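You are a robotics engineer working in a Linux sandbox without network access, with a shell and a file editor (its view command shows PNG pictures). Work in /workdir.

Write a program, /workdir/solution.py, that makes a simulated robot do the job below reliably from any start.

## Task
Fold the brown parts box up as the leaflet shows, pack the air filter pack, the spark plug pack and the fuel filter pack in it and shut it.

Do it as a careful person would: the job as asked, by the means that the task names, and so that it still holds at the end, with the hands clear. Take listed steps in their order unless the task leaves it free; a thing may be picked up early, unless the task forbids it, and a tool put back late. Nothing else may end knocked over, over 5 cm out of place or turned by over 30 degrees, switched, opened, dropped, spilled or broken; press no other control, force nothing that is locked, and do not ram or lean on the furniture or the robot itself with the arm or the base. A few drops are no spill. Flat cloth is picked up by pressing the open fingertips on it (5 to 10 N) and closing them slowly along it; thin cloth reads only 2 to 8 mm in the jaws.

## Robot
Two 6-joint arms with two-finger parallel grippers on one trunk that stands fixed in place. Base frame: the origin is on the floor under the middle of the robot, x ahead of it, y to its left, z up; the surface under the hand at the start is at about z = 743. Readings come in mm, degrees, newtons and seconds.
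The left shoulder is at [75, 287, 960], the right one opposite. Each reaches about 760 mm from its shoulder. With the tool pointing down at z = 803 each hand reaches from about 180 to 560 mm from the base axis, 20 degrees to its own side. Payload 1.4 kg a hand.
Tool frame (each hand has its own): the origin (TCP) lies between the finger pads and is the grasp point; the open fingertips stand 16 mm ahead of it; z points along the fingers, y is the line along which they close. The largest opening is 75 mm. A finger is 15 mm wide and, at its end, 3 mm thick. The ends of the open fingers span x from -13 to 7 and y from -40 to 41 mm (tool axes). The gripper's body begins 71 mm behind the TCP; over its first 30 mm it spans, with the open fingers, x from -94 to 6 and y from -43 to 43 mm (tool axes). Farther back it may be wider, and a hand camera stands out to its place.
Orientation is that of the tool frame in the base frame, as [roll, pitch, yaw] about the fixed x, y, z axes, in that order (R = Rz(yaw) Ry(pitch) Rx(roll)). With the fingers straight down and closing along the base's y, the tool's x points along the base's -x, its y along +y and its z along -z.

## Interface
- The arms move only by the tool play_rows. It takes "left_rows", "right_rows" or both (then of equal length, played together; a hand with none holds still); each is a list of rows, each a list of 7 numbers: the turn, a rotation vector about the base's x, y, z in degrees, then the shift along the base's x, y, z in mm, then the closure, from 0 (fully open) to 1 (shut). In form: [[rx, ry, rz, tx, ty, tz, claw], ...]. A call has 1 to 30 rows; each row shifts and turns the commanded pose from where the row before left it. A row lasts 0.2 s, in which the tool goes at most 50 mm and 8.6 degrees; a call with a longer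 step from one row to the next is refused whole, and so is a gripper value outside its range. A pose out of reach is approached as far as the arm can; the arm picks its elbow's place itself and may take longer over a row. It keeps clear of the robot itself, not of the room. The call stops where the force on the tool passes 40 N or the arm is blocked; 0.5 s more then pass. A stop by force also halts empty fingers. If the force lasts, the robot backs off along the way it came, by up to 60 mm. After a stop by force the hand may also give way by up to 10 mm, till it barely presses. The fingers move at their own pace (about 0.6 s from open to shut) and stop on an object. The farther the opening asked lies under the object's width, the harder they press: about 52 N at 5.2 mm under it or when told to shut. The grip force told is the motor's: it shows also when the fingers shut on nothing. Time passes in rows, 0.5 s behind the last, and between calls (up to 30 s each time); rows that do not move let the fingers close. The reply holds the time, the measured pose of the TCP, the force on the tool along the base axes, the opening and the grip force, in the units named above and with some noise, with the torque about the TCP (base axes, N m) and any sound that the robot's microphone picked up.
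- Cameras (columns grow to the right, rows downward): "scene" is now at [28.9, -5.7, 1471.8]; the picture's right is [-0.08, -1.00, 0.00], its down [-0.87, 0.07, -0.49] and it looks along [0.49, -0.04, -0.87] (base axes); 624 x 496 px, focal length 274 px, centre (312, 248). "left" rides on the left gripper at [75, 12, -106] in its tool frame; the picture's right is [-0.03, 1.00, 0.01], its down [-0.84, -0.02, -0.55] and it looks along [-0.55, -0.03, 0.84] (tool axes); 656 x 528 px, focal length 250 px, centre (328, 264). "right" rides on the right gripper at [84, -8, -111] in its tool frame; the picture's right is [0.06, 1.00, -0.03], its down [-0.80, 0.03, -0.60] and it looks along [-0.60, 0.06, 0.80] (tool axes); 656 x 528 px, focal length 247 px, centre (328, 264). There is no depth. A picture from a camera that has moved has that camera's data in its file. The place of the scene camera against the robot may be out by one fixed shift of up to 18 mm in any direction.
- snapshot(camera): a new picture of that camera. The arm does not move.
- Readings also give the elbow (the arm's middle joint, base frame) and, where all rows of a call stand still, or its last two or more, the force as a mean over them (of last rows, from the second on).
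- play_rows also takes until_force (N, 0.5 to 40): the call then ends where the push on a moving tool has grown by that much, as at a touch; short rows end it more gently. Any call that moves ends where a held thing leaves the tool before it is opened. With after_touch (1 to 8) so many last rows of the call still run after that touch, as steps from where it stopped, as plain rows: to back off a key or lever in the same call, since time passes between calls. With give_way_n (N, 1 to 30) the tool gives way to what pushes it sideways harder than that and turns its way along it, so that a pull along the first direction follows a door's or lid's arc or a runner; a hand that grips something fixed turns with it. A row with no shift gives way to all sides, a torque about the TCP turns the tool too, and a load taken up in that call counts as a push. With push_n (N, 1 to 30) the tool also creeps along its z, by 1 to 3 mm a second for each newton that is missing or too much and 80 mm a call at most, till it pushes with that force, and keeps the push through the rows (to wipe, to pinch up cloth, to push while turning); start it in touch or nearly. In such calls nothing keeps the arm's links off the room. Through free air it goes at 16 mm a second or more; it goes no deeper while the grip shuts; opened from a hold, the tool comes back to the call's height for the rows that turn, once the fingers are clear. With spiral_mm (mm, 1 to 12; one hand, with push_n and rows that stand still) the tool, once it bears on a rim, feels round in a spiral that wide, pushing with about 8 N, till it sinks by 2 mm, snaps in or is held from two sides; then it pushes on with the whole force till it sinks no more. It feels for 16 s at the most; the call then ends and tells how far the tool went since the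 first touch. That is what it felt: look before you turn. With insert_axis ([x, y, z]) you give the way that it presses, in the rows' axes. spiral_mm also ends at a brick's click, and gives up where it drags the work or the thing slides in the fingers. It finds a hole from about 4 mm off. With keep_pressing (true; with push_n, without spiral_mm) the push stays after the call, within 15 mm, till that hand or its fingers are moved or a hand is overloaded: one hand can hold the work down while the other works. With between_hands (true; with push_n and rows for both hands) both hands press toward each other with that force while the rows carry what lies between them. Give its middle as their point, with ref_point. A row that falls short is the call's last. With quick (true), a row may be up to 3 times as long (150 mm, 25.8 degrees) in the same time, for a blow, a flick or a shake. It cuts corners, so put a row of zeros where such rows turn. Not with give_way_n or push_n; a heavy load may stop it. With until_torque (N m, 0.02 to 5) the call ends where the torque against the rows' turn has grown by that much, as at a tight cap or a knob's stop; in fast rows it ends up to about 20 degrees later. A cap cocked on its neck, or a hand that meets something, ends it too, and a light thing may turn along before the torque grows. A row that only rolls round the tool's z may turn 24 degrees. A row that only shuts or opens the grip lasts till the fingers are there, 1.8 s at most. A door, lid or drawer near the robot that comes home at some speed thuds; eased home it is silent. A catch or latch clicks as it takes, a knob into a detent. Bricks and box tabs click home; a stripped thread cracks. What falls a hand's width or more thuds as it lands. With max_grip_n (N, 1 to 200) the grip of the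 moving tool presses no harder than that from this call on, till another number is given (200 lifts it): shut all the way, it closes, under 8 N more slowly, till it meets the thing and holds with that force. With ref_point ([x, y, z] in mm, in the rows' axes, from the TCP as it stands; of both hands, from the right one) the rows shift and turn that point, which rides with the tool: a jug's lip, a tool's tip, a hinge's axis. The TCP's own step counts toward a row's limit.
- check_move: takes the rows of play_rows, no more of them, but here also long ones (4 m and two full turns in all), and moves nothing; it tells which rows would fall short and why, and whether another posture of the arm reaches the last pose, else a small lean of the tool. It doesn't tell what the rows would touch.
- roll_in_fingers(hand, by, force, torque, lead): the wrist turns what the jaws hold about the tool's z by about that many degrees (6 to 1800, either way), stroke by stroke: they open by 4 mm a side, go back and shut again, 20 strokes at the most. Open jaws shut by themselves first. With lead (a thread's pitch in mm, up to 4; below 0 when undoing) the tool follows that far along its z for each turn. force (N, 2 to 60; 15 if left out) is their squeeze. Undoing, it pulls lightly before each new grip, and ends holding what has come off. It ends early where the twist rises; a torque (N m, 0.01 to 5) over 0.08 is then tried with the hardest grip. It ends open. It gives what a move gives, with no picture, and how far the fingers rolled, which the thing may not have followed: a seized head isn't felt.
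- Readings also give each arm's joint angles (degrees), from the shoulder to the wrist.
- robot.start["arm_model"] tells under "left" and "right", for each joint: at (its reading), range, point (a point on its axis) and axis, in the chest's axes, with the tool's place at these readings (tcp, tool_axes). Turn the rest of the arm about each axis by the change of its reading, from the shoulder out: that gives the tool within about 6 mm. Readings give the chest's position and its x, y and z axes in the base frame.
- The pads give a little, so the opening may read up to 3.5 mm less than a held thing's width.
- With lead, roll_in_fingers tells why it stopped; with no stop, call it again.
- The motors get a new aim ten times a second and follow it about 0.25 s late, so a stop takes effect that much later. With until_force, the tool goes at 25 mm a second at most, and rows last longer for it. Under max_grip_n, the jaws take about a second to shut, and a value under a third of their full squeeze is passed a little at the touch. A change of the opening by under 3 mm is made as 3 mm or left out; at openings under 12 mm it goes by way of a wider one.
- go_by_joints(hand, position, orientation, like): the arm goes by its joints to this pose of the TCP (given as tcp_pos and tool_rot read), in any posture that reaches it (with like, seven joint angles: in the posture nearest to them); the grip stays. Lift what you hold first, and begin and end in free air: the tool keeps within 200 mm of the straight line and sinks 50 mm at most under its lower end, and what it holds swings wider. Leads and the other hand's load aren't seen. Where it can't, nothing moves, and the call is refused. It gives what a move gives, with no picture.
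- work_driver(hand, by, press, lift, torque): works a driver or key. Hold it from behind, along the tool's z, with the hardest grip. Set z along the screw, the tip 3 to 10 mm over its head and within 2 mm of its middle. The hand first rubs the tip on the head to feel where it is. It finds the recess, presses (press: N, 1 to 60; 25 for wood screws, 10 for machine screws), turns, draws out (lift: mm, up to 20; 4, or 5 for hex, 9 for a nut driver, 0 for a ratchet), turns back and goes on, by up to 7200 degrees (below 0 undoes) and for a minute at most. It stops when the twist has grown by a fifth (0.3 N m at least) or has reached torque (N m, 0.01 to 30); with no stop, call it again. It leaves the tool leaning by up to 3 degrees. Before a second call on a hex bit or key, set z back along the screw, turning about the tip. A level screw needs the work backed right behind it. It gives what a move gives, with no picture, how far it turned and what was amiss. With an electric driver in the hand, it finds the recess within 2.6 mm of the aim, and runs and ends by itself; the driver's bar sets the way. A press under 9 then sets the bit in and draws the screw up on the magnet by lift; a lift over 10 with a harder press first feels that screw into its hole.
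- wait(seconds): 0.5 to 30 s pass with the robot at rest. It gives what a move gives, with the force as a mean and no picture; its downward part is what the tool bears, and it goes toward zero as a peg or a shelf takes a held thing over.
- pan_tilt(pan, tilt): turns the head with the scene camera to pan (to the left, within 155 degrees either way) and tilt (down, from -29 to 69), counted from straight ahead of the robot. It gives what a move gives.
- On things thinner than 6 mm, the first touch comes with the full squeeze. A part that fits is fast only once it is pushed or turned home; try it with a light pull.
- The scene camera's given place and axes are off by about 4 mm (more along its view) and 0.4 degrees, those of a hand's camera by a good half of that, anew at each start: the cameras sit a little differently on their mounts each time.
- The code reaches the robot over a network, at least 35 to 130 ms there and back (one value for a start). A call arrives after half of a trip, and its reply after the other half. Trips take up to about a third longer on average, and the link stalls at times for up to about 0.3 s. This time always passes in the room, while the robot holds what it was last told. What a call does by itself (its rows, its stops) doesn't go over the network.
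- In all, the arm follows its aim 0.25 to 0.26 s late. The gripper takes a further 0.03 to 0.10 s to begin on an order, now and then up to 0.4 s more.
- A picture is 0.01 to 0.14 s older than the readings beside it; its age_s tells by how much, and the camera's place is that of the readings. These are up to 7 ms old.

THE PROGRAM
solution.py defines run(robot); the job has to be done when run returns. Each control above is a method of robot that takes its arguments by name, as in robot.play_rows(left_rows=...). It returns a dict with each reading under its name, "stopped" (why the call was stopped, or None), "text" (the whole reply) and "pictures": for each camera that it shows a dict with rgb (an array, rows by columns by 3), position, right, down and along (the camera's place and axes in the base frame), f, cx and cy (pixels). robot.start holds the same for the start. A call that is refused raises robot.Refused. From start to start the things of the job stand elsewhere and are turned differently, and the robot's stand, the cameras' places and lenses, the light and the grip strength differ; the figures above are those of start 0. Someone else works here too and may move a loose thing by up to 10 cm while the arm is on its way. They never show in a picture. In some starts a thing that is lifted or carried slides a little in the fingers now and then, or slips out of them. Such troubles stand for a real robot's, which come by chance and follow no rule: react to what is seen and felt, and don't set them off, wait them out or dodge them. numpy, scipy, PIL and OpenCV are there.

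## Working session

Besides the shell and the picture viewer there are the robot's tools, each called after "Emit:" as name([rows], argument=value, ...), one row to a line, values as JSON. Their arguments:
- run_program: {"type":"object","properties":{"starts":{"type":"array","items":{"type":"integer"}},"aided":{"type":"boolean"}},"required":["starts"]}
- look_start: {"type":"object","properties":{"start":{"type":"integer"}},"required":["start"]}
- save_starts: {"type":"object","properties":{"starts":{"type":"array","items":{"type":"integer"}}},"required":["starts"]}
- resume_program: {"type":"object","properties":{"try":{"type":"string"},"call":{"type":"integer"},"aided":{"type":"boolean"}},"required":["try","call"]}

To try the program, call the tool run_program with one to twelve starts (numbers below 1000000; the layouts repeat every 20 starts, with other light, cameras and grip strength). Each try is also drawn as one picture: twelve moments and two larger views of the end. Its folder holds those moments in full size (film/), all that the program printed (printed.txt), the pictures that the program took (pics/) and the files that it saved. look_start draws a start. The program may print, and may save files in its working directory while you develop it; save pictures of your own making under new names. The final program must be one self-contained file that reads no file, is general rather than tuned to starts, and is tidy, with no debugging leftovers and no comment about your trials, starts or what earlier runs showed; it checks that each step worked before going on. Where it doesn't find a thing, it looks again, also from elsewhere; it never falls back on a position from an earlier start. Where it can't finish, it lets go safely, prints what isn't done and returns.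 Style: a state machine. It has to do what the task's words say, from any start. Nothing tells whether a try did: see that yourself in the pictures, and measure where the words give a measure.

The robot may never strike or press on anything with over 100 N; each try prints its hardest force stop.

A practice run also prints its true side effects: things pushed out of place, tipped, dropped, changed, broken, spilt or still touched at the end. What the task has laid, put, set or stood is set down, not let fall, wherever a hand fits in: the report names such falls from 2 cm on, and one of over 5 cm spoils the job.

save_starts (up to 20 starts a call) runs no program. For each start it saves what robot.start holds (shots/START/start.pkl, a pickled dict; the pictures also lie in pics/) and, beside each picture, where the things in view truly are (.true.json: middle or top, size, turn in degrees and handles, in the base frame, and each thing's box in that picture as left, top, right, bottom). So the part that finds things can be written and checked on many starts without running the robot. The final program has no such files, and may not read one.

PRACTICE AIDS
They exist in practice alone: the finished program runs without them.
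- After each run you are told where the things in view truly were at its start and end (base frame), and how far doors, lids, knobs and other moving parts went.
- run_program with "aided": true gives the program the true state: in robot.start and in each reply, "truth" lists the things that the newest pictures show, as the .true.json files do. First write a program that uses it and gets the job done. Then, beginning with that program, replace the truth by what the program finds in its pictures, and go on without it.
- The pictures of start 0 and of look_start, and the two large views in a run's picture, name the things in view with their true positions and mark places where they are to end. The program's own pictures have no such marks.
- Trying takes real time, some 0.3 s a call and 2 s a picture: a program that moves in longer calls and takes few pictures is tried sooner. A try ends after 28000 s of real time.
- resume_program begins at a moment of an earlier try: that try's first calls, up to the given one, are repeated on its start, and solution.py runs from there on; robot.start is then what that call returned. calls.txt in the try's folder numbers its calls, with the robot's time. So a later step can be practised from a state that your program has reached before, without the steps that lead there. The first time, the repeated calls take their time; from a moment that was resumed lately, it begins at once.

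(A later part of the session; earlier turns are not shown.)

```bash
cd /workdir && cat src/kin.py src/model.py src/arm.py
```

```text
import itertools
import re
from collections import Counter
from functools import partial

import numpy as np
import cv2
from scipy.spatial.transform import Rotation as Rot

DOWN = np.diag([-1.0, 1.0, -1.0])
JOINTS = [0, 1, 3, 4, 5, 6]


def rot(vec_deg):
    return cv2.Rodrigues(np.radians(np.asarray(vec_deg, float)))[0]


def rotvec(R):
    return Rot.from_matrix(R).as_rotvec(degrees=True)


def rx(a):
    return rot([a, 0, 0])


def ry(a):
    return rot([0, a, 0])


def rz(a):
    return rot([0, 0, a])


def pose(p=(0, 0, 0), R=None):
    T = np.eye(4)
    T[:3, 3] = p
    if R is not None:
        T[:3, :3] = R
    return T


def inv(T):
    return pose(-T[:3, :3].T @ T[:3, 3], T[:3, :3].T)


def apply(T, P):
    return np.asarray(P, float) @ T[:3, :3].T + T[:3, 3]


def unit(v):
    v = np.asarray(v, float)
    return v / np.linalg.norm(v)


def turn_about(point, axis, deg):
    R = rot(np.asarray(axis, float) * deg)
    return pose(point - R @ point, R)


class Chain:
    """Kinematics of one arm, in the base frame."""

    def __init__(self, model, chest):
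        self.at = np.array(model["at"], float)[JOINTS]
        self.range = np.array(model["range"], float)[JOINTS]
        self.point = apply(chest, np.array(model["point"], float)[JOINTS])
        self.axis = np.array([unit(chest[:3, :3] @ np.array(model["axis"][j])) for j in JOINTS])
        u, _, vt = np.linalg.svd(np.array(model["tool_axes"], float).T)
        self.home = chest @ pose(model["tcp"], u @ vt)

    def frames(self, q):
        """Tool pose, and each joint's point and axis."""
        T = np.eye(4)
        points, axes = np.zeros((6, 3)), np.zeros((6, 3))
        for j in range(6):
            points[j], axes[j] = apply(T, self.point[j]), T[:3, :3] @ self.axis[j]
            T = T @ turn_about(self.point[j], self.axis[j], q[j] - self.at[j])
        return T @ self.home, points, axes

    def fk(self, q):
        return self.frames(q)[0]

    def jacobian(self, q):
        T, points, axes = self.frames(q)
        return T, np.vstack([np.cross(axes, T[:3, 3] - points).T * np.pi / 180, axes.T])

    def ik(self, goal, q, rounds=40):
        """Joint angles nearest to q for the goal, and what is missed (mm)."""
        q = np.array(q, float)
        weight = np.array([1, 1, 1, 3, 3, 3.0])
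        for _ in range(rounds):
            T, J = self.jacobian(q)
            e = np.r_[goal[:3, 3] - T[:3, 3], rotvec(goal[:3, :3] @ T[:3, :3].T)] * weight
            if np.linalg.norm(e) < 0.03:
                break
            J = J * weight[:, None]
            dq = np.linalg.solve(J.T @ J + 0.02 * np.eye(6), J.T @ e)
            q = q + dq * min(1.0, 25.0 / max(np.abs(dq).max(), 1e-9))
        return q, float(np.linalg.norm(e))

    def margin(self, q):
        return float(np.minimum(q - self.range[:, 0], self.range[:, 1] - q).min())


# ---- The box as a chain of flat panels (mm; x across, y toward the lid, z up, origin mid-floor) ----

THICK = 2.8


def _mirror(points, sx, sy):
    return [(x * sx, y * sy) for x, y in points]


def _both_sides(half):
    return half + _mirror(half, -1, 1)[::-1]


def _panels():
    """name: (parent, point on the crease, outward direction, outline in the flat blank)."""
    table = {"floor": (None, (0, 0), (0, 0), _both_sides([(96.5, -81.5), (96.5, 81.5)]))}
    table["front"] = ("floor", (0, -81.5), (0, -1), _both_sides([(97.8, -81.5), (97.8, -134.5)]))
    table["rim"] = ("front", (0, -134.5), (0, -1), _both_sides([(93, -134.5), (93, -141.5)]))
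    table["inner"] = ("rim", (0, -141.5), (0, -1), _both_sides([(93, -141.5), (91, -193.5)]))
    table["back"] = ("floor", (0, 81.5), (0, 1), _both_sides([(97.8, 81.5), (97.8, 135)]))
    table["lid"] = ("back", (0, 135), (0, 1), _both_sides([(92, 135), (92, 288.5)]))
    table["flap"] = ("lid", (0, 288.5), (0, 1), _both_sides([(88, 288.5), (77, 333.5)]))
    ear = [(99.5, 78.5), (99.5, 138), (137, 138), (147.5, 119), (147.5, 78.5)]
    wing = [(91.5, 282), (137.5, 264), (137.5, 190), (128, 170), (115, 152), (105, 143), (91.5, 139)]
    for s, tag in ((1, "+"), (-1, "-")):
        side = [(96.5, -78.5), (149.5, -78.5), (149.5, 78.5), (96.5, 78.5)]
        table["side" + tag] = ("floor", (96.5 * s, 0), (s, 0), _mirror(side, s, 1))
        table["fear" + tag] = ("side" + tag, (0, -78.5), (0, -1), _mirror(ear, s, -1))
        table["bear" + tag] = ("side" + tag, (0, 78.5), (0, 1), _mirror(ear, s, 1))
        table["wing" + tag] = ("lid", (91.5 * s, 0), (s, 0), _mirror(wing, s, 1))
    return table


PANELS = _panels()
NAMES = list(PANELS)


def panel_poses(angles):
    """Each panel's map from flat-blank to box coordinates, for these fold angles."""
    out = {}
    for name, (parent, point, away, _) in PANELS.items():
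        if parent is None:
            out[name] = np.eye(4)
        else:
            axis = np.array([away[1], -away[0], 0.0])
            out[name] = out[parent] @ turn_about(np.array([*point, 0.0]), axis, angles.get(name, 0.0))
    return out


def stacked_poses(angles):
    return np.array(list(panel_poses(angles).values()))


# ---- Arms ----

HANDS = ("left", "right")
TIP = np.array([4.0, 0.0, 16.0])     # end of the shut fingers, tool frame
OPENING = 75.0
UP = np.array([0.0, 0.0, 1.0])
LEVEL = np.array([1.0, 1.0, 0.0])
HAND_CORNERS = np.array([[0, 86, -80], [0, -86, -80], [110, 0, -106], [100, 30, -135], [100, -30, -135], [-110, 0, -80]], float)
TRUNK = (152.0, 410.0, 922.0)        # the robot's body reaches this far ahead, sideways and up
PLAY = 0.14
SAG = 1.5
STIFFNESS = np.array([80.0, 75.0, 80.0, 13.0, 10.0, 10.0])


class Trouble(Exception):
    """A step cannot be carried out."""


def first(results):
    return next((r for r in results if r is not None), None)


def between(A, B, t):
    return pose(A[:3, 3] + (B[:3, 3] - A[:3, 3]) * t, rot(rotvec(B[:3, :3] @ A[:3, :3].T) * t) @ A[:3, :3])


def gap(A, B):
    return np.linalg.norm(B[:3, 3] - A[:3, 3]), np.linalg.norm(rotvec(B[:3, :3] @ A[:3, :3].T))


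def tool_at(point, R, local=TIP):
    """Tool pose with orientation R that puts a point of the tool at the given place."""
    return pose(np.asarray(point, float) - R @ local, R)


def near_trunk(T):
    return (np.abs(apply(T, HAND_CORNERS)) < TRUNK).all(1).any()


class Way:
    """A way point: true tool pose, closure, and the force that the fingertips are to exert there."""

    def __init__(self, T=None, claw=None, push=None, at=TIP, step=None, rows=1, exact=True):
        self.T, self.claw, self.push, self.at, self.step, self.rows = T, claw, push, at, step, rows
        self.exact = exact               # if not, what lies out of reach on the way there is left out
        self.also = None                 # a second point and its force


class Arm:
    """One arm: its readings, its commanded pose and the calibration that links them to the truth."""

    def __init__(self, name, start):
        self.name = name
        self.side = 1 if name == "left" else -1
        chest = pose(start["chest position"], np.array(start["chest axes"]).T)
        self.chain = Chain(start["arm_model"][name], chest)
        self.base_offset = np.zeros(6)   # true joint angles less their readings, over all postures
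        self.offset = np.zeros(6)        # and in the present one
        self.mount = np.zeros(6)         # the camera's shift and turn on its bracket
        self.claw = 0.0
        self.swing = 0.0                 # way the first joint last turned, for its play
        self.q_read = None
        self.read(start)
        self.sync(np.zeros(6))
        self.doubt = 0.0

    def read(self, reply):
        n = self.name
        q = np.array(reply[n + "_joint angles"], float)[JOINTS]
        if self.q_read is not None:
            self.swing = float(np.clip(self.swing + (q[0] - self.q_read[0]) / PLAY, -1, 1))
        self.q_read = q
        R = Rot.from_euler("xyz", reply[n + "_tool_rot"], degrees=True).as_matrix()
        self.as_read = pose(reply[n + "_tcp_pos"], R)
        self.force = np.array(reply.get(n + "_mean force", reply[n + "_contact_force"]), float)
        self.width = float(reply[n + "_grip_width"])

    def sync(self, push):
        """Reckons the commanded pose from the readings, after a call that fell short."""
        self.q, self.push, self.doubt = self.q_read.copy(), push, 1.0
        self.aim = self.chain.fk(self.q + self.wind_up(self.q, push))

    def trim(self):
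        """In free air, draws a commanded pose that is in doubt toward the measured one."""
        share = 1.0 if gap(self.aim, self.as_read)[0] > 10 else self.doubt
        self.aim, self.doubt = between(self.aim, pose(UP * SAG) @ self.as_read, share), share / (1 + share)

    def wind_up(self, q, push):
        """How far to command the soft joints past q so that the fingertips push with this force."""
        if not np.any(push):
            return np.zeros(6)
        T, points, axes = self.chain.frames(q)
        torque = (np.cross(axes, T[:3, 3] - points) @ push[:3] + axes @ push[3:]) / 1000
        return np.degrees(torque / STIFFNESS)

    def state(self):
        _, points, axes = self.chain.frames(self.q_read)
        return points, axes, self.as_read.copy(), self.swing

    def true_pose(self, state=None, offset=None):
        points, axes, T, swing = state or self.state()
        dq = (self.offset if offset is None else offset) - np.array([PLAY * swing, 0, 0, 0, 0, 0])
        for j in range(5, -1, -1):
            T = turn_about(points[j], axes[j], dq[j]) @ T
        return T

    def goal(self):
        """Where the tool truly is if it has reached its command."""
        return self.chain.fk(self.q + self.offset)

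    def solve(self, T, q=None):
        """Commanded joint angles for a true pose, or None if out of reach."""
        q, miss = self.chain.ik(T, (self.q if q is None else q) + self.offset)
        q = q - self.offset
        return q if miss < 0.5 and self.chain.margin(q) > 0.5 and q[2] > 8 and not near_trunk(T) else None

    def leans(self, T, local, most):
        """The pose, and then the same leaned more and more about a point of the tool, the way that eases the reach."""
        point = apply(T, local)
        toward = (self.chain.point[0] - point) * LEVEL
        axis = unit(np.cross(UP, toward)) if np.linalg.norm(toward) > 370 else np.array([0.0, 1.0, 0.0])
        return (turn_about(point, axis, angle) @ T for angle in np.arange(0, most + 1, 2.0))

    def solve_anew(self, T):
        """The same, from the usual elbow-up posture."""
        shoulder = self.chain.point[0]
        wrist = apply(T, [-44, 0, -190]) - shoulder
        heading = np.degrees(np.arctan2(wrist[1], wrist[0]))
        turn = heading * np.sign(self.chain.axis[0][2])
        for roll in (0, 80, -80):
            q = self.solve(T, np.array([turn, 45, 85, 50, 90, roll], float))
            if q is not None:
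                return q
        return None


class Rig:
    """The robot, moved in calibrated coordinates."""

    def __init__(self, robot):
        self.robot = robot
        self.arm = {h: Arm(h, robot.start) for h in HANDS}
        self.clicks = 0
        self.stopped = None
        self.carrying = False            # a card that gives way between the jaws is not a lost load

    def take(self, reply):
        for arm in self.arm.values():
            arm.read(reply)
        self.stopped = reply["stopped"]
        self.clicks += sum(line.count("click") for line in reply["text"].splitlines() if line.startswith("heard"))
        return reply

    def play(self, tracks, **options):
        """Plays lists of (joint angles, closure, push), one entry a row. False if the robot stopped short."""
        done, count = 0, max(map(len, tracks.values()))
        while done < count:
            rows, entry = {h: [] for h in tracks}, []
            while done < count:
                states = {h: track[min(done, len(track) - 1)] for h, track in tracks.items()}
                ends = {h: self.arm[h].chain.fk(q + self.arm[h].wind_up(q, push)) for h, (q, _, push) in states.items()}
                shift, turn = np.max([gap(self.arm[h].aim, T) for h, T in ends.items()], 0)
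                pieces = int(max(shift / 48, turn / 8.3)) + 1
                if len(entry) + pieces > 30:
                    break
                for h, T in ends.items():
                    arm = self.arm[h]
                    arm.q, arm.claw, arm.push = states[h]
                    step = np.r_[rotvec(T[:3, :3] @ arm.aim[:3, :3].T), T[:3, 3] - arm.aim[:3, 3]] / pieces
                    rows[h] += [[*step.tolist(), float(np.clip(arm.claw, 0, 1))]] * pieces
                    arm.aim = T
                done += 1
                entry += [done] * pieces
            reply = self.take(self.robot.play_rows(**{h + "_rows": r for h, r in rows.items()}, **options))
            if self.stopped or "out of reach" in reply["text"]:
                for h in {*tracks, *re.findall(r"stopped in row \d+ \((left|right)", reply["text"])}:
                    self.arm[h].sync(self.arm[h].push * (not self.stopped))
                slipped = re.search(r"row (\d+).*held thing left", reply["text"])
                if self.carrying or not slipped:
                    return False
                done = entry[min(int(slipped.group(1)), len(entry)) - 1]
                done -= done == count and len(entry) > 1
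        return True

    def track(self, hand, points, step=30.0, turn=6.0):
        """Rows through way points, in straight pieces."""
        arm = self.arm[hand]
        T, q, c, F = arm.goal(), arm.q, arm.claw, arm.push
        out = []
        for w in points:
            goal = T if w.T is None else w.T
            c1 = c if w.claw is None else w.claw
            F1 = np.zeros(6) if w.push is None else np.r_[w.push, np.cross(goal[:3, :3] @ w.at, w.push)]
            if w.also:
                F1 = F1 + np.r_[w.also[1], np.cross(goal[:3, :3] @ w.also[0], w.also[1])]
            shift, angle = gap(T, goal)
            n = max(int(max(shift / (w.step or step), angle / turn, np.linalg.norm((F1 - F)[:3]) / 5) - 1e-6) + 1, w.rows)
            for k in range(1, n + 1):
                reached = first(arm.solve(P, q) for P in arm.leans(between(T, goal, k / n), w.at, 8 if w.exact else 20))
                if reached is None and w.exact and shift + angle > 0.1:
                    raise Trouble(f"the {hand} hand cannot reach {np.round(goal[:3, 3])}")
                q = q if reached is None else reached
                out.append((q, c + (c1 - c) * k / n, F + (F1 - F) * k / n))
            T, c, F = goal, c1, F1
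        return out

    def move(self, hand, points, step=30.0, turn=6.0, **options):
        return self.play({hand: self.track(hand, points, step, turn)}, **options)

    def joint_track(self, hand, q_goal, claw=None):
        """Rows that turn the joints evenly, bowed out as far as it takes to pass the robot's body."""
        arm = self.arm[hand]
        middle = (arm.q + q_goal) / 2

        def curve(n):
            return [arm.q + (q_goal - arm.q) * t + 4 * t * (1 - t) * bow for t in np.linspace(0, 1, n + 1)]

        for out in range(0, 81, 20):
            bow = arm.chain.ik(pose([out, 0, out / 2]) @ arm.chain.fk(middle), middle)[0] - middle
            if not any(near_trunk(arm.chain.fk(q + arm.offset)) for q in curve(14)[1:-1]):
                break
        n = 1
        while True:
            Ts = [arm.chain.fk(q) for q in curve(n)]
            worst = max(max(d / 40, a / 7.5) for d, a in map(gap, Ts, Ts[1:]))
            if worst <= 1:
                return [(q, arm.claw if claw is None else claw, np.zeros(6)) for q in curve(n)[1:]]
            n = max(n + 1, int(n * worst))

    def grip(self, hand, claw, **options):
        return self.play({hand: [(self.arm[hand].q, claw, self.arm[hand].push)] * 2}, **options)

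    def rest(self, seconds=0.5):
        self.take(self.robot.wait(seconds=seconds))

    def look(self, camera):
        picture = self.robot.snapshot(camera=camera)["pictures"][camera]
        return View(picture, self.arm.get(camera))
```

```bash
cd /workdir && cat src/work.py
```

```text
# ---- The workplace ----

BENCH_Z = 742.0
SAFE = 120.0         # fingertip height over the card at which the hands travel
PARKED = (250, 420, 970)
DRAG_FLEX = 3.0      # how far a dragged fingertip trails its readings
WORK_POSES = [(396, -85, 0)] + [(x, y, yaw) for x in range(380, 409, 4) for y in range(-125, -44, 10) for yaw in range(-6, 7, 2)]
FAR_STANDS = ((-45, (15, 10), (0, (10, 100), 170)), (-10, (25, 0), (40, (-110, 200), 120)))
NEAR_STANDS = ((-45, (15, 10), (0, (10, 100), 150)), (-90, (0, 10), (100, (-80, 80), 70)),
               (0, (10, 0), (-30, (-110, 140), 80)), (-90, (0, 25), (-100, (-30, 30), 60)))


def hand_frame(yaw=0.0, lean=(0.0, 0.0)):
    """Tool orientation: turned by yaw about the vertical, then its fingers swung toward +x and +y by lean."""
    return rot([lean[1], -lean[0], 0]) @ rz(yaw) @ DOWN


def open_finger(R, toward, opening=OPENING):
    """Tip of the open finger that lies toward this direction."""
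    return np.array([3.0, np.sign(R[:, 1] @ toward) * opening / 2, 16.0])


def set_of(angle):
    """The angle to which a crease springs back from a fold."""
    return max(0.0, 0.54 * (angle - 9))


def panel_length(name):
    """How far a panel reaches from its crease."""
    _, point, away, outline = PANELS[name]
    return float(((np.array(outline) - point) @ away).max())


class Crease:
    """Polar coordinates about a panel's crease, in the box frame."""

    def __init__(self, name, angles, along=0.0):
        parent, point, away, _ = PANELS[name]
        T = panel_poses(angles)[parent]
        self.origin = apply(T, [*(np.array(point) + along * np.abs(away[::-1])), 0])
        self.out, self.up = T[:3, :3] @ [*away, 0], T[:3, 2]

    def radial(self, angle):
        return self.out * np.cos(np.radians(angle)) + self.up * np.sin(np.radians(angle))

    def tangent(self, angle):
        return self.radial(angle + 90)

    def point(self, angle, radius, off=THICK / 2):
        """A point on the panel's outer face."""
        return self.origin + radius * self.radial(angle) - off * self.tangent(angle)

    def polar(self, p, off=THICK / 2):
        a, b = (p - self.origin) @ self.out, (p - self.origin) @ self.up
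        radius = np.hypot(a, b)
        return (np.degrees(np.arctan2(b, a) + off / radius) + 90) % 360 - 90, radius


class Stance:
    """How a hand stands to a panel that it pushes with the finger lying toward the given direction."""

    def __init__(self, R, toward, radius, width=OPENING, press=0.0, lift=0.0):
        self.R, self.radius, self.width, self.press, self.lift = R, radius, width, press, lift
        self.finger = open_finger(R, toward, width)


class Workplace:
    """The two hands at the box. The box frame has x away from the robot and y toward the lid."""

    def __init__(self, robot):
        self.rig = Rig(robot)
        self.arm = self.rig.arm
        self.scene_fix = np.zeros(6)
        self.bench = None
        self.box = pose([0, 0, BENCH_Z])
        self.angles = dict.fromkeys(NAMES[1:], 0.0)
        self.flip = np.eye(3)            # mirrors the tool where the box frame is a mirrored one
        self.fore, self.aft = "right", "left"

    def set_box(self, place):
        mirrored = np.cos(np.radians(place[3])) < 0
        self.box = flat_pose(place) @ np.diag([-1.0 if mirrored else 1.0, 1, 1, 1])
        self.flip = np.diag([1.0, -1.0 if mirrored else 1.0, 1.0])
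        self.fore, self.aft = ("left", "right") if mirrored else ("right", "left")

    @staticmethod
    def place_of(box):
        return np.r_[box[:3, 3], np.degrees(np.arctan2(-box[0, 1], box[1, 1]))]

    def before_robot(self, x, y, yaw):
        """A box frame before the robot, with y and yaw counted toward the lid's side."""
        return np.diag([1.0, self.flip[1, 1], 1, 1]) @ flat_pose([x, y, self.box[2, 3], yaw])

    def other(self, hand):
        return self.aft if hand == self.fore else self.fore

    def end(self, hand):
        """The way along the box's y that this hand's shoulder lies."""
        return -1 if hand == self.fore else 1

    def across(self, hand, lean_x=0.0, lean_in=0.0):
        """Orientation with the jaws across the box and the camera toward the hand's shoulder."""
        return hand_frame(-90 * self.end(hand), (lean_x, -lean_in * self.end(hand)))

    def way(self, p, R, local=TIP, push=None, claw=None, frame=None, **more):
        """A way point given in the box frame."""
        B = self.box if frame is None else frame
        A, local = B[:3, :3], self.flip @ local
        return Way(tool_at(apply(B, p), A @ R @ self.flip, local), claw, None if push is None else A @ push, local, **more)

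    def tip(self, hand, local=TIP):
        return apply(inv(self.box) @ self.arm[hand].true_pose(), self.flip @ local)

    # Moving about

    def leaning(self, hand, T):
        """The pose, leaned as far as it takes to reach it."""
        arm = self.arm[hand]
        return next((P for P in arm.leans(T, TIP, 40) if arm.solve_anew(P) is not None), T)

    def rise(self, hand, height=SAFE):
        T = self.arm[hand].goal()
        lack = self.box[2, 3] + height - apply(T, TIP)[2]
        if lack > 1:
            self.rig.move(hand, [Way(T), Way(self.leaning(hand, pose(UP * lack) @ T), exact=False)])

    def fly(self, hand, T, claw=None):
        q = self.arm[hand].solve_anew(T)
        if q is None:
            raise Trouble(f"the {hand} hand cannot reach {np.round(T[:3, 3])}")
        if not self.rig.play({hand: self.rig.joint_track(hand, q, claw)}) and self.rig.stopped:
            raise Trouble(f"the {hand} hand was stopped on its way: {self.rig.stopped}")
        self.arm[hand].trim()

    def hover(self, hand, p, R, local=TIP, claw=None, height=40.0, safe=SAFE):
        """Takes the hand up, over and down to stand above a point."""
        self.rise(hand, safe)
        self.fly(hand, self.leaning(hand, self.way([p[0], p[1], max(safe, p[2] + height)], R, local).T), claw)
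        self.rig.move(hand, [self.way(p + UP * height, R, local, exact=False), Way(rows=1)])

    def park(self, *hands, claw=None, safe=SAFE, spot=PARKED):
        tracks = {}
        for hand in hands:
            arm = self.arm[hand]
            q = arm.solve_anew(pose(np.multiply(spot, (1, arm.side, 1)), DOWN))
            if np.abs(q - arm.q).max() > 4 or claw not in (None, arm.claw):
                self.rise(hand, safe)
                tracks[hand] = self.rig.joint_track(hand, q, claw)
        if tracks and self.rig.play(tracks):
            for hand in tracks:
                self.arm[hand].trim()

    def hold(self, hand, xy, R, force=25.0):
        """Presses the shut fingers on a flat panel."""
        p = np.array([*xy, THICK / 2])
        self.hover(hand, p, R, claw=1.0, height=45.0)
        for share in (1.0, 0.8, 0.6):
            if self.rig.move(hand, [self.way(p + UP * 6, R), self.way(p - UP * 2, R, rows=2), self.way(p, R, push=-UP * force * share)]):
                break
        note("hold", hand, self.tip(hand) - p, self.arm[hand].force)
        if not -28 < self.tip(hand)[2] < 10:
            raise Trouble("the holding finger does not rest on the card")

    def let_go(self, hand):
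        """Eases a press off and lifts the hand a little."""
        T = self.arm[hand].goal()
        self.rig.move(hand, [Way(T), Way(pose(UP * 30) @ T, step=6, exact=False)])

    def withdraw(self, hand):
        """Lets go of whatever the hand presses or pinches and takes it clear."""
        arm = self.arm[hand]
        if self.tip(hand)[2] < SAFE + 60:
            self.rig.move(hand, [Way(arm.true_pose(), exact=False), Way(claw=max(0.0, 1 - (arm.width + 20) / OPENING)), Way(rows=3)], max_grip_n=200)
            self.let_go(hand)
        self.park(hand)

    def steer(self, hand, steps, lag=np.zeros(3)):
        """Takes a fingertip through (point, orientation, fingertip, closure) steps, making up for how far it yields."""
        for p, R, local, claw in steps:
            self.rig.move(hand, [self.way(p + lag, R, local, claw=claw, step=10, rows=2)])
            lag = np.clip(lag + 0.8 * (p - self.tip(hand, local)), -15, 15)
        return lag

    # Looking

    def look(self, camera):
        view = self.rig.look(camera)
        view.fix, view.bench = self.scene_fix, self.bench
        for hand in set(HANDS) - {camera}:
            view.hide(self.arm[hand])
        return view

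    def look_around(self):
        """Pictures of the head camera, one way after the other, and then again with the hands elsewhere."""
        for spot in (PARKED, (300, 170, 1010)):
            self.park(*HANDS, spot=spot)
            for pan, tilt in ((0, 62), (35, 62), (-35, 62), (0, 48), (70, 62), (-70, 62)):
                self.rig.take(self.rig.robot.pan_tilt(pan=pan, tilt=tilt))
                yield self.look("scene")

    def locate(self, view, slid=3.0, loose=None):
        """Fits the box's place, the hand's errors and some fold angles to a picture; gives the share that fits."""
        loose = loose or {}
        base = view.arm.base_offset if view.arm else np.zeros(6)

        def model(x):
            angles = {**self.angles, **{n: self.angles[n] + d for n, d in zip(loose, x[9:])}}
            return self.box @ pose([x[0], x[1], 0], rz(x[2])), base + x[3:9], angles

        def poses(x):
            box, offset, angles = model(x)
            return inv(view.camera(offset)) @ box @ stacked_poses(angles)

        sigma = np.r_[slid, slid, slid / 2.5, 2 * WANDER_SIGMA, list(loose.values())]
        x = np.zeros(len(sigma))
        for reach in ((24, 16, 10, 5, 3) if view.arm else (9, 6, 4, 3, 3))[0 if slid > 6 else 2:]:
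            matches, sought = match_edges(view, poses(x), reach)
            x, e = gauss_newton(lambda x: misses(view, poses(x), matches), x, 0, sigma, max(0.6, reach / 5))
        share = (np.abs(e) < 1.2).sum() / max(sought, 40)
        note("locate", view.name, round(share, 2), sought, x[:3], dict(zip(loose, x[9:].round().tolist())))
        if share > 0.45:
            self.box, offset, self.angles = model(x)
            if view.arm:
                view.arm.offset = offset
        return share

    def sight_box(self, hand, slid=3.0, loose=None):
        """Makes sure of the box's place just before a hand works on it."""
        view = self.look(hand)
        share = self.locate(view, slid, loose)
        if share < 0.55 and max(share, self.locate(view, 8.0, loose)) < 0.35:
            raise Trouble("the box is not where it was")

    def judge(self, view, ranges):
        """The fold angles, out of a range for each of some panels, that fit a picture best."""
        choices = [dict(zip(ranges, angles)) for angles in itertools.product(*ranges.values())]
        shapes = [{**self.angles, **choice} for choice in choices]
        to_camera, panels = inv(view.camera()) @ self.box, [NAMES.index(name) for name in ranges]
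        edges = np.array([edge_evidence(view, to_camera @ stacked_poses(shape), panels) for shape in shapes])
        best = choices[np.argmax(0.15 * edges - 100 * region_costs(view, self.box, shapes))]
        note("judge", view.name, best)
        return best

    def confirm(self, hand, name):
        """Looks, if need be a second time from elsewhere, whether a panel has stayed where it was folded to."""
        for again in (False, True):
            if again:
                self.rise(hand, SAFE + 60)
            view = self.look(hand)
            self.locate(view)
            seen = self.judge(view, {name: range(-45 * ("ear" in name), 121, 5)})[name]
            if seen > self.angles[name] - 25:
                return
        self.angles[name] = seen
        raise Trouble(f"the panel {name} stands at only {seen} degrees")

    def find_box(self):
        """Finds the box with the head camera; gives the picture."""
        for view in self.look_around():
            found, share = find_blank(view, self.box[2, 3], self.angles)
            note("blank", found, share)
            if share > 0.25:
                known = self.box
                self.set_box(found)
                if self.bench is None and Survey(self.arm, found, self.scene_fix).add(view) or self.bench and self.locate(view, 7.0) > 0.45:
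                    return view
                self.set_box(self.place_of(known))
        raise Trouble("the box is not to be seen")

    def calibrate(self, view, frame, stands):
        """Finds the hands' and cameras' errors from pictures of the flat blank, beginning with the head camera's."""
        survey = Survey(self.arm, self.place_of(self.box), self.scene_fix)
        survey.add(view)
        for hand in (self.aft, self.fore):
            e, seen = self.end(hand), 0
            for yaw, lean, (x, y, z) in stands:
                self.fly(hand, self.leaning(hand, self.way((x, y[e > 0], z), hand_frame(yaw * e, (lean[0], -lean[1] * e)), frame=frame).T), 0.0)
                self.rig.rest()
                seen += survey.add(self.look(hand))
            self.park(hand)
            note("calibrate", hand, seen, self.arm[hand].offset, self.arm[hand].mount, survey.place)
            if seen < len(stands) / 2:
                raise Trouble(f"the {hand} camera does not see the box where it was")
        self.scene_fix = survey.scene
        self.set_box(survey.place)

    # Sliding the card

    def choose_work_pose(self):
        """The pose in both hands' reach at which the bench bears the box, nothing is in the way and no edge to be pried lies on the bench's edge."""
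        pried = np.array([[-149.5, -20, 0], [-137.5, 235, 0], [-25, -193.5, 0], [0, 333.5, 0]])
        borne = np.array([[-80, -20, 0], [-70, 235, 0], [-15, -125, 0], [0, 265, 0]])
        swept = np.vstack([OUTLINE[::6] + 15 * OUTWARD[::6], [[130, 400, 0], [130, -270, 0], [60, 400, 0]]])

        def cost(place):
            B = self.before_robot(*place)
            return (np.linalg.norm((np.array(place) - WORK_POSES[0]) * [1, 0.3, 2]) + 1.5 * np.maximum(0, 20 - abs(self.bench.depth(apply(B, pried)) - 5)).sum()
                    + 6 * max(0, 16 - self.bench.depth(apply(B, borne)).min()) + 3 * max(0, 12 - self.bench.room(apply(B, swept)).min()))

        return self.before_robot(*min(WORK_POSES, key=cost))

    def on_the_way(self, goal, t):
        """The box frame part way to a goal, turning about the blank's middle."""
        middle = pose([0, 70, 0])
        return self.box @ middle @ between(np.eye(4), inv(self.box @ middle) @ goal @ middle, t) @ inv(middle)

    def drag_spot(self, hand, frames):
        """A spot on the card and an orientation with which this hand can follow it through the frames."""
        level = self.before_robot(0, 0, 0)
        rows = (255, 220, 190) if hand == self.aft else (-165, -110, -45)
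        places = [(x, y) for x in (0, -60, 60, -115) for y in rows if abs(x) < 90 or y > -130]
        for lean in (5, 20, -12, 32):
            for x, y in [(0, max(rows[1], -10))] if any(self.angles.values()) else places:
                R, spots = self.across(hand, lean, 15), np.array([apply(B, [x, y, THICK / 2]) for B in frames])
                ways = [self.way(apply(inv(level), p) + d, R, frame=level) for p in spots for d in ((20, -20 * self.end(hand), 0), (-25, 0, 45))]
                if self.bench.depth(spots).min() > 20 and all(self.arm[hand].solve_anew(w.T) is not None for w in ways):
                    return (x, y), self.box[:3, :3].T @ level[:3, :3] @ R
        return None

    def slide(self, goal, hands=HANDS):
        """Drags the card toward a new pose under pressing fingertips; the one with the shorter way presses less, or it would brake."""
        for part in (1.0, 0.5, 0.25):
            grips = {hand: self.drag_spot(hand, [self.on_the_way(goal, t * part) for t in (0, 0.5, 1)]) for hand in hands}
            if all(grips.values()):
                break
        else:
            raise Trouble("the flat box lies out of reach")
        spots = {hand: np.array([*grips[hand][0], THICK / 2]) for hand in hands}

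        def spot(hand, t):
            return apply(inv(self.box) @ self.on_the_way(goal, t * part), spots[hand])

        length = {hand: np.linalg.norm(spot(hand, 1) - spots[hand]) for hand in hands}
        heading = {hand: (spot(hand, 1) - spots[hand]) / max(length[hand], 8.0) for hand in hands}
        force = {hand: 4 + 9 * length[hand] / max(length.values()) for hand in hands}
        drag = {hand: 0.4 * force[hand] * heading[hand] for hand in hands}
        note("slide", part, [g[0] for g in grips.values()])
        for hand in hands:
            self.hold(hand, *grips[hand], force[hand])
            spots[hand] = self.tip(hand) * LEVEL + UP * THICK / 2
        legs = int(max(length.values()) / 40) + 1
        for shares in np.split(np.linspace(0, 1, 4 * legs + 1)[1:], legs) + [(1, 1)] * 3:
            self.rig.play({hand: self.rig.track(hand, [self.way(spot(hand, t), grips[hand][1], push=drag[hand] - UP * force[hand], exact=False)
                                                       for t in shares]) for hand in hands})
            for hand in hands:
                drag[hand] += 0.12 * (spot(hand, shares[-1]) + DRAG_FLEX * heading[hand] - self.tip(hand)) * LEVEL
                drag[hand] /= max(1.0, np.linalg.norm(drag[hand]) / (0.9 * force[hand]))
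        note("slid", *[(heading[h] * length[h])[:2] for h in hands], *[d[:2] for d in drag.values()], *[(spot(h, 1) - self.tip(h))[:2] for h in hands], *[self.arm[h].force for h in hands])
        for hand in hands:
            p, R = self.tip(hand) * LEVEL + UP * THICK / 2, grips[hand][1]
            self.rig.move(hand, [self.way(p, R, push=-UP * force[hand], rows=2, exact=False), self.way(p, R), self.way(p + UP * 45, R, exact=False)])
```

```bash
cd /workdir && cat src/fold.py
```

```text
# ---- Folding ----

FRONT_WALL = np.array([0, -78.0, 28.0])
PIN = 27.0           # force with which a finger pins the card


def sign_of(name):
    return {"+": 1, "-": -1}.get(name[-1], 0)


def lid_lifting(a):
    return Stance(hand_frame(0, (0, -38)), (0, -1, 0), np.interp(a, (10, 50, 90), (197, 190, 172)), 0.0)


def lid_closing(a):
    return Stance(hand_frame(0, (0, -36)), (0, -1, 0), min(116, 53 / np.sin(np.radians(max(a, 1)))), np.interp(a, (5, 25), (0, OPENING)))


class Folder(Workplace):
    """The folding moves."""

    def __init__(self, robot):
        super().__init__(robot)
        self.jammed = set()              # ears that have caught on the edge of a wall

    def pry(self, name, hand, along, tilt=36.0):
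        """Gives a flat panel its first set: one finger pins its parent while the other lifts its edge, briskly, before it creeps off."""
        crease, arm = Crease(name, self.angles, along), self.arm[hand]
        spot = crease.origin + crease.out * (panel_length(name) / 2 + 34.5 - OPENING) + UP * THICK / 2

        def R(a):
            return hand_frame(0, crease.out[:2] * a) @ DOWN @ upright

        def pin(a, width, down, lift, **more):
            way = self.way(spot, R(a), open_finger(R(0), -crease.out, width), -UP * down, **more)
            way.also = (self.flip @ open_finger(R(0), crease.out, width), self.box[:3, :3] @ crease.tangent(a) * lift)
            return way

        for lean in (0, 6, 12, 18):
            upright = self.across(hand, 0, lean) if sign_of(name) else hand_frame(0, (lean, 0))
            if arm.solve_anew(pose([6, 0, 0]) @ pin(-2.5, OPENING, 0, 0).T) is not None:
                break
        self.hover(hand, spot, R(-2.5), open_finger(R(0), -crease.out), claw=0.0)
        self.sight_box(hand)
        self.rig.move(hand, [self.way(spot + UP * 9, R(-2.5), open_finger(R(0), -crease.out)), pin(-2.5, OPENING, 0, 0, rows=3)])
        for attempt in range(3):
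            self.rig.move(hand, [pin(-2.5, OPENING, PIN - 8, -10, rows=3)])
            self.rig.move(hand, [pin(-2.5, OPENING - 10, PIN, -6, claw=0.4), pin(-2.5, OPENING - 10, PIN, -6, rows=6)], max_grip_n=20)
            width = arm.width
            steps = [pin(a, width - a ** 2 / 200, PIN, min(a, 5.0), exact=False) for a in np.linspace(0, tilt, 6)]
            self.rig.play({hand: [self.rig.track(hand, [step])[-1] for step in steps]})
            reached = crease.polar(self.tip(hand, open_finger(R(0), crease.out, arm.width)))[0]
            held = arm.width > max(width - 12, 48) or attempt > 0 and width < 54
            note("pry", width, arm.width, round(reached), self.tip(hand, open_finger(R(0), -crease.out, arm.width)) - spot)
            note.truth(self, hand)
            self.rig.move(hand, [pin(tilt - 4, OPENING, PIN, 2, claw=0.0, exact=False), pin(5, OPENING, PIN, 0, exact=False)])
            if held:
                break
        self.rig.move(hand, [pin(5, OPENING, 0, 0)], max_grip_n=200)
        self.angles[name] = set_of(min(reached, 50) - 9 * (name == "inner"))
        self.rise(hand)

    def on_arc(self, crease, stance, angle, force=0.0, behind=5.0, wider=0.0, **more):
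        s = stance(angle)
        push = crease.tangent(angle - behind) * force - crease.radial(angle - behind) * s.press
        return self.way(crease.point(angle, s.radius + wider) + UP * s.lift, s.R, s.finger, push, 1 - s.width / OPENING, **more)

    def crank(self, hand, crease, stance, stop, force=1.5, most=16.0, stride=16.0):
        """Pushes a panel round its crease, with as much force as it asks for; gives the angle reached and the force."""
        angle, wider = crease.polar(self.tip(hand, stance(0).finger))[0], 0.0
        for _ in range(36):
            aim = min(angle + stride, stop + 4)
            s = stance(aim)
            self.rig.move(hand, [self.on_arc(crease, stance, aim, force, max(5.0, 0.6 * (aim - angle)), wider, rows=2)])
            angle, radius = crease.polar(self.tip(hand, s.finger))
            wider = float(np.clip(wider + 0.6 * (s.radius - 2 - radius), 0, 14 * (s.press == 0)))
            note("%.0f/%.0f/%.0f" % (angle, force, radius - s.radius), end="")
            if angle > stop - 2 or force >= most:
                break
            force = float(np.clip(force + np.clip(0.15 * (aim - angle - 3), -1.5, 2.0), 0.0, most))
        note()
        return angle, force

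    def overfold(self, name, hand, along, stop, most):
        """Folds a pried panel over its parent and lets it spring back."""
        crease, length, s = Crease(name, self.angles, along), panel_length(name), sign_of(name)

        def stance(a):
            radius, press = length - 11 * np.sin(np.radians(np.clip(a + 10, 0, 90))), np.interp(a, (25, 60), (3, 0))
            if s == 0:
                return Stance(hand_frame(0, (0, -np.interp(a, (60, 150), (36, 20)))), -crease.out, radius, 0.0, press)
            R = self.across(hand, -s * np.interp(a, (40, 100), (10, 7)), np.interp(a, (40, 120), (18, 28)))
            return Stance(R, crease.out, radius, OPENING, press)

        outset, edge = stance(0), crease.point(0, length * np.cos(np.radians(self.angles[name])))
        self.hover(hand, edge + crease.out * 14, outset.R, outset.finger, 1 - outset.width / OPENING)
        self.sight_box(hand, loose={name: 8})
        self.rig.move(hand, [self.way(edge + crease.out * 14 + UP * 6, outset.R, outset.finger, exact=False),
                             self.way(edge + crease.out * 8, outset.R, outset.finger, rows=2, exact=False),
                             self.way(edge, outset.R, outset.finger, -crease.out * 3, rows=3, exact=False)])
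        angle, force = self.crank(hand, crease, stance, stop, 2.0, most)
        note.truth(self, hand)
        self.rig.move(hand, [self.on_arc(crease, stance, a, min(force, 6) * max(0, a - 80) / 100) for a in np.arange(angle - 8, 60, -10)])
        self.rise(hand)
        if force < 1:
            self.angles[name] = 0.0
            raise Trouble(f"the finger has missed the panel {name}")
        self.angles[name] = set_of(min(angle + 10, 176))
        if angle < stop - 18:
            self.angles[name] = min(self.angles[name], 45.0)
            raise Trouble(f"the panel {name} has stuck at {angle:.0f} degrees")

    def fold_side(self, name):
        s = sign_of(name)
        hand, holder = (self.fore, self.aft)[::s]
        self.park(hand)
        self.hold(holder, (-45 * s, 40 * s), self.across(holder, 15 if s > 0 else -8, 35), 27.0)
        self.overfold(name, hand, -55 * s, 158.0, 16.0)
        self.angles.update({"fear" + name[-1]: -35.0, "bear" + name[-1]: -35.0})
        R = self.across(hand, 10 * s, 26)
        self.hover(hand, np.array([68 * s, -55 * s, 38]), R, claw=1.0)
        self.rig.move(hand, [self.way((x * s, -55 * s, z), R, step=10, rows=2) for x, z in ((68, 38), (112, 38), (112, 38), (88, 40), (88, 70))])
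        self.angles[name] -= 12
        self.park(hand)
        self.let_go(holder)

    def fold_ear(self, name, hand, stop):
        """Leads an ear round by its lower edge, far enough that it stays square to its side, and stands that side up."""
        s, e, side = sign_of(name), self.end(hand), "side" + name[-1]
        crease = Crease(name, {side: 90}, s * (96.5 + 11))

        def stance(a):
            flatten = np.interp(a, (-25, -10, 20, 40), (0, 1, 1, 0)) * (name in self.jammed)      # the other finger holds the wall down
            R = self.across(hand, -s * (np.interp(a, (50, 120), (9, 0)) - 18 * flatten), 26)
            return Stance(R, (s, 0, 0), np.interp(a, (20, 90, 160), (48, 35, 40)), lift=np.interp(a, (10, 80, 150), (0, 8, 3)) - 4 * flatten)

        outset = stance(0)
        self.hover(hand, crease.point(-70, outset.radius), outset.R, outset.finger, claw=0.0, height=65)
        self.sight_box(hand, loose={side: 8, name: 8})
        self.rig.move(hand, [self.on_arc(crease, stance, a, step=20, exact=False) for a in (-70, -55, -40)])
        angle, _ = self.crank(hand, crease, stance, stop, 1.0, 6.0)
        note.truth(self, hand)
        self.angles[name] = set_of(angle + 10)
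        R = self.across(hand, 3 * s, 26)
        nudge = ((122, 100, 25), (122, 62, 30), (95, 62, 30), (104, 62, 30), (106, 62, 70))
        self.rig.move(hand, [self.on_arc(crease, stance, a) for a in (135, 115, 95, 70, 45, 15) if a < angle]
                      + [self.way((s * x, e * y, z), R, outset.finger, step=15) for x, y, z in nudge])
        self.angles[side] = 86.0
        self.rise(hand)
        if angle < stop - 25:
            self.jammed.add(name)
            raise Trouble(f"the ear {name} has stuck at {angle:.0f} degrees")
        self.confirm(hand, name)

    def raise_front(self):
        """Scoops the inner wall into the jaws, lifts the front wall by it and moves the grip down past the wall's narrow top."""
        hand, wall, inner = self.fore, Crease("front", {}), Crease("inner", self.angles)
        front, rim = self.angles["front"], self.angles["rim"]

        def scooping(a):
            return Stance(hand_frame(0, (0, 36)), (0, -1, 0), np.interp(a, (0, 50), (50, 41)), 40.0, np.interp(a, (25, 50), (2, 0)))

        def pinched(front, depth, force=0.0, **more):
            slope = max(front, 54)
            p = apply(panel_poses({"front": front, "inner": slope - front})["inner"], [0, depth - 193.5, 0])
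            return self.way(p, hand_frame(0, (0, 90 - slope)), push=wall.tangent(front) * force, **more)

        outset, edge = scooping(0), inner.point(self.angles["inner"], 52) - UP * 10
        edge[2] = max(edge[2], 0)
        self.hover(hand, edge - (0, 16, 0), outset.R, outset.finger, 1 - outset.width / OPENING)
        self.sight_box(hand, loose={"inner": 8})
        self.rig.move(hand, [self.way(edge - (0, 16, -2), outset.R, outset.finger), self.way(edge + (0, 6, 0), outset.R, outset.finger, (0, 2, 0), rows=3)])
        self.crank(hand, inner, scooping, 52 - front - rim, 1.0, 8.0, 12.0)
        self.rig.move(hand, [pinched(front, 38, claw=0.75, step=10), Way(claw=1.0), Way(rows=3)], max_grip_n=200)
        note("pinch", self.arm[hand].width, self.tip(hand), end="")
        note.truth(self, hand)
        if self.arm[hand].width < 1:
            raise Trouble("the inner wall is not between the fingers")
        self.rig.move(hand, [pinched(a, 38, 4.5, rows=2) for a in np.linspace(front, 90, 7)[1:]])
        note("carried", self.arm[hand].width, np.array(wall.polar(self.tip(hand), 0)), end="")
        note.truth(self, hand)
        self.rig.move(hand, [pinched(75, 38, 2.0), pinched(60, 38), pinched(48, 38), Way(claw=0.25), Way(rows=4), pinched(48, 64, step=10), Way(rows=2)])
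        note("slid", self.arm[hand].width, np.array(wall.polar(self.tip(hand), 0)), end="")
        note.truth(self, hand)
        self.angles.update(front=48.0, inner=20.0)

    def crease_rim(self):
        """Folds the wall's top over a fingertip; the jaws hold the weaker crease beside it straight."""
        hand, wall = self.fore, Crease("front", {})

        def pinched(front, rim, **more):
            return self.way(wall.point(front, np.interp(rim, (50, 90), (49, 52)), 0), hand_frame(0, (0, 90 - front - rim)), **more)

        self.rig.move(hand, [pinched(50, 4), Way(claw=1.0, rows=4), Way(rows=3)])
        note("pinch", self.arm[hand].width, np.array(wall.polar(self.tip(hand), 0)), end="")
        note.truth(self, hand)
        force, angle = 5.0, 50.0
        for front, rim in [(45, 15), (40, 30), (35, 45), (30, 60), (25, 75), (20, 88)] + [(16, 100)] * 5:
            self.rig.move(hand, [pinched(front, rim, push=-wall.tangent(angle) * force, rows=3)])
            angle = wall.polar(self.tip(hand), 0)[0]
            note("rim", rim, round(force), self.arm[hand].width, np.array(wall.polar(self.tip(hand), 0)), end="")
            note.truth(self, hand)
            force = float(np.clip(force + np.clip(0.3 * (angle - front), -3, 4), 0, 24))
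            if rim + front - angle > 94:
                break
        self.rig.move(hand, [pinched(40, 55), Way(claw=0.6, rows=3), self.way(wall.point(40, 53) + (0, 15, 75), hand_frame())])
        self.angles.update(front=40.0, rim=47.0, inner=15.0)

    def roll_front(self):
        """Rolls the inner wall down over the ears with one finger while the other stands the front wall up."""
        hand, roll = self.fore, Crease("rim", {"front": 90})
        roll.origin = roll.origin + (0, 3.5, 2.5)

        def rolling(a):
            lean = np.interp(a, (90, 160), (28, 0))
            return Stance(hand_frame(0, (0, lean)), (0, 1, 0), 43, (roll.point(a, 43)[1] + 83.5) / np.cos(np.radians(lean)))

        R = hand_frame(0, (0, 34))
        self.hover(hand, np.array([0, -150, 72.0]), R, open_finger(R, (0, 1, 0), 60), 0.2)
        for y, z, width, push in ((-150, 72, 60, (0, 0, 0)), (-115, 73, 60, (0, 1, 0)), (-90, 70, 60, (0, 2, -1)), (-68, 62, 54, (0, 2.5, -2)), (-44, 55, 47, (0, 3, -3))):
            self.rig.move(hand, [self.way((0, y, z), R, open_finger(R, (0, 1, 0), width), push, 1 - width / OPENING, step=8)])
            note("roll", y, self.tip(hand, open_finger(R, (0, 1, 0), width)), end="")
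            note.truth(self, hand)
        force = 4
        self.rig.move(hand, [self.way(roll.point(a, 43), rolling(a).R, rolling(a).finger, -UP * force, 1 - rolling(a).width / OPENING, rows=3)
                             for a in (115, 130, 145)], max_grip_n=25)
        self.rig.move(hand, [self.way((0, -70, 9), hand_frame(), push=-UP * 3, rows=3)])
        for grip in (25, 35, 200):
            self.rig.move(hand, [self.way((0, -77, 10), hand_frame(), claw=1.0, rows=2), Way(rows=5)], max_grip_n=grip)
            note("pinch", self.arm[hand].width, self.tip(hand))
        note.truth(self, hand)
        if not 4 < self.arm[hand].width < 14 or self.tip(hand)[2] > 30:
            raise Trouble("the front wall is not rolled up between the fingers")
        self.angles.update(dict.fromkeys(("front", "rim", "inner", "fear+", "fear-", "side+", "side-"), 90.0))

    def latch_front(self):
        """Rocks the pinched front wall until both its tabs have clicked into their slots."""
        hand = self.fore
        p = np.array([0, -77.0, max(14.0, self.tip(hand)[2])])
        for lean, down, grip in ((0, 20, 200), (-6, 20, 200), (-12, 20, 200), (-12, 20, 25), (-17, 22, 25)):
            if self.rig.clicks >= 2:
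                break
            way = self.way(p, hand_frame(0, (0, lean)), claw=1.0, push=-UP * down, rows=3)
            self.rig.move(hand, [way, way], max_grip_n=grip)
            note("latch", lean, self.arm[hand].width, self.tip(hand), self.rig.clicks)
        self.rig.move(hand, [self.way(p, hand_frame(), push=-UP * 8, rows=3), Way(claw=0.5, push=-UP * 4, rows=3), Way(rows=2)], max_grip_n=200)
        self.rise(hand)

    def press_down(self, hand, p, R, force):
        """Presses the shut fingers on a point; gives the height at which they come to rest."""
        self.rig.move(hand, [self.way(p + UP * 25, R), self.way(p, R, step=6), self.way(p, R, push=-UP * force, rows=3), self.way(p, R, push=-UP * force, rows=2)])
        height = self.tip(hand)[2]
        note("press", self.tip(hand))
        self.let_go(hand)
        return height

    def clamp(self):
        """Holds the tray by its front wall."""
        hand = self.fore
        self.hover(hand, FRONT_WALL, hand_frame(), claw=0.55, height=55)
        self.sight_box(hand)
        self.rig.move(hand, [self.way(FRONT_WALL, hand_frame(), step=15), Way(claw=1.0, rows=4), Way(rows=3),
                             self.way(FRONT_WALL, hand_frame(0, (0, -3)), push=-UP * 15)], max_grip_n=200)
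        note("wall", self.arm[hand].width)
        if not 4 < self.arm[hand].width < 14:
            raise Trouble("the front wall is not between the fingers")

    def unclamp(self):
        self.rig.move(self.fore, [self.way(FRONT_WALL, hand_frame()), Way(claw=0.55, rows=3), self.way(FRONT_WALL + UP * 55, hand_frame())])

    def fold_lid_panel(self, name):
        s = sign_of(name)
        self.park(self.aft)
        self.hold(self.fore, (-40 * s, 160 if s else 170), self.across(self.fore, 5 + 8 * s, 32))
        self.overfold(name, self.aft, 255 * abs(s), 176.0 if s else 120.0, 9.0)
        self.let_go(self.fore)

    def lift_lid(self):
        """Gives the back wall its first set by lifting the lid at its flap."""
        hand, back = self.aft, Crease("back", {})
        grasp = Crease("flap", {}).point(self.angles["flap"], 24, 0)

        def carried(a, lean=None, **more):
            return self.way(back.point(a, 206.5, 0), hand_frame(0, (0, min(a, 12) if lean is None else lean)), np.array([0, 0, 24.0]), **more)

        self.hover(hand, grasp, hand_frame(), claw=0.25)
        self.rig.move(hand, [self.way((*grasp[:2], 8), hand_frame()), carried(0, claw=1.0, rows=4), Way(rows=9)], max_grip_n=15)
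        note("flap", self.arm[hand].width)
        self.rig.move(hand, [carried(a) for a in range(4, 53, 4)])
        held = self.arm[hand].width > 1
        note("flap", self.arm[hand].width)
        note.truth(self, self.fore)
        self.rig.move(hand, [carried(a) for a in range(46, 19, -6)] + [carried(18, 0), carried(18, 0, claw=0.6, rows=3)])
        self.rig.move(hand, [self.way((0, 255, 155), hand_frame())], max_grip_n=200)
        if not held:
            raise Trouble("the flap has slipped out of the fingers")
        self.angles["back"] = 18.0

    def raise_back(self):
        """Folds the back wall up with a finger under the lid, and leaves that finger there."""
        hand, back, lid, R = self.aft, Crease("back", {}), Crease("lid", {"back": 90}), lid_lifting(0).R
        self.fly(hand, self.leaning(hand, self.way((0, 330, 150), R).T), 1.0)
        self.rig.move(hand, [self.way((0, 310, 8), R, exact=False), self.on_arc(back, lid_lifting, 2, rows=3)])
        self.crank(hand, back, lid_lifting, 95, 0.5, 5.0, 6.0)
        self.crank(hand, lid, lid_closing, max(24, self.angles["lid"] + 10), 1.5, 6.0, 7.0)
        note.truth(self, self.fore)
        self.rig.move(hand, [self.on_arc(back, lid_lifting, a) for a in (90, 80, 70, 60)])
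        self.angles.update(back=52.0, lid=max(12.0, self.angles["lid"]))

    def swing_lid(self):
        """Swings the lid over; the front hand then takes it between its fingers and tucks the flap in."""
        hand, guide = self.aft, self.fore
        back, lid = Crease("back", {}), Crease("lid", {"back": 90})
        slope = hand_frame(0, (0, 45))

        def fork(a, radius, width, lean):
            R = hand_frame(0, (0, lean))
            return lid.point(a, radius), R, open_finger(R, (0, 1, 0), width), 1 - width / OPENING

        self.rig.move(guide, [self.way((0, -100, 75), slope, claw=1.0), self.way((0, -95, 46), slope), self.way((0, -85.5, 45), slope, rows=2)])
        self.rig.move(hand, [self.on_arc(back, lid_lifting, a, 0.5) for a in range(65, 100, 5)]
                      + [self.on_arc(lid, lid_closing, a, 1.5) for a in range(18, 63, 4)])
        note.truth(self, guide)
        p, R, finger, claw = fork(44, 140, OPENING, 12)
        self.rig.move(guide, [self.way((0, -125, 55), slope), self.way((0, -130, 175), R), self.way(p + UP * 15, R, finger, claw=claw, rows=3)])
        lag = self.steer(guide, [fork(a, 140, OPENING, 8) for a in (56, 64, 67, 67)])
        self.rig.move(hand, [self.way((0, 85, 38), lid_closing(0).R, claw=1.0, rows=6)])
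        lag = self.steer(guide, [fork(66, 141, 48, 8), fork(66, 130, 46, 12), fork(66, 118, 44, 18)] + [fork(65, r, 44, 20) for r in (109, 103, 103)], lag)
        note("lag", lag)
        note.truth(self, guide)
        lag = self.steer(guide, [fork(a, 103, 44, 20) for a in (70, 74, 77, 78)], lag)
        note("lag", lag)
        note.truth(self, guide)
        self.steer(guide, [fork(79, 109, 60, 16), fork(79, 113, OPENING, 10)], lag * UP)
        note.truth(self, guide)
        self.let_go(hand)
        self.let_go(guide)
        self.angles.update(back=87, lid=84, flap=90)
```

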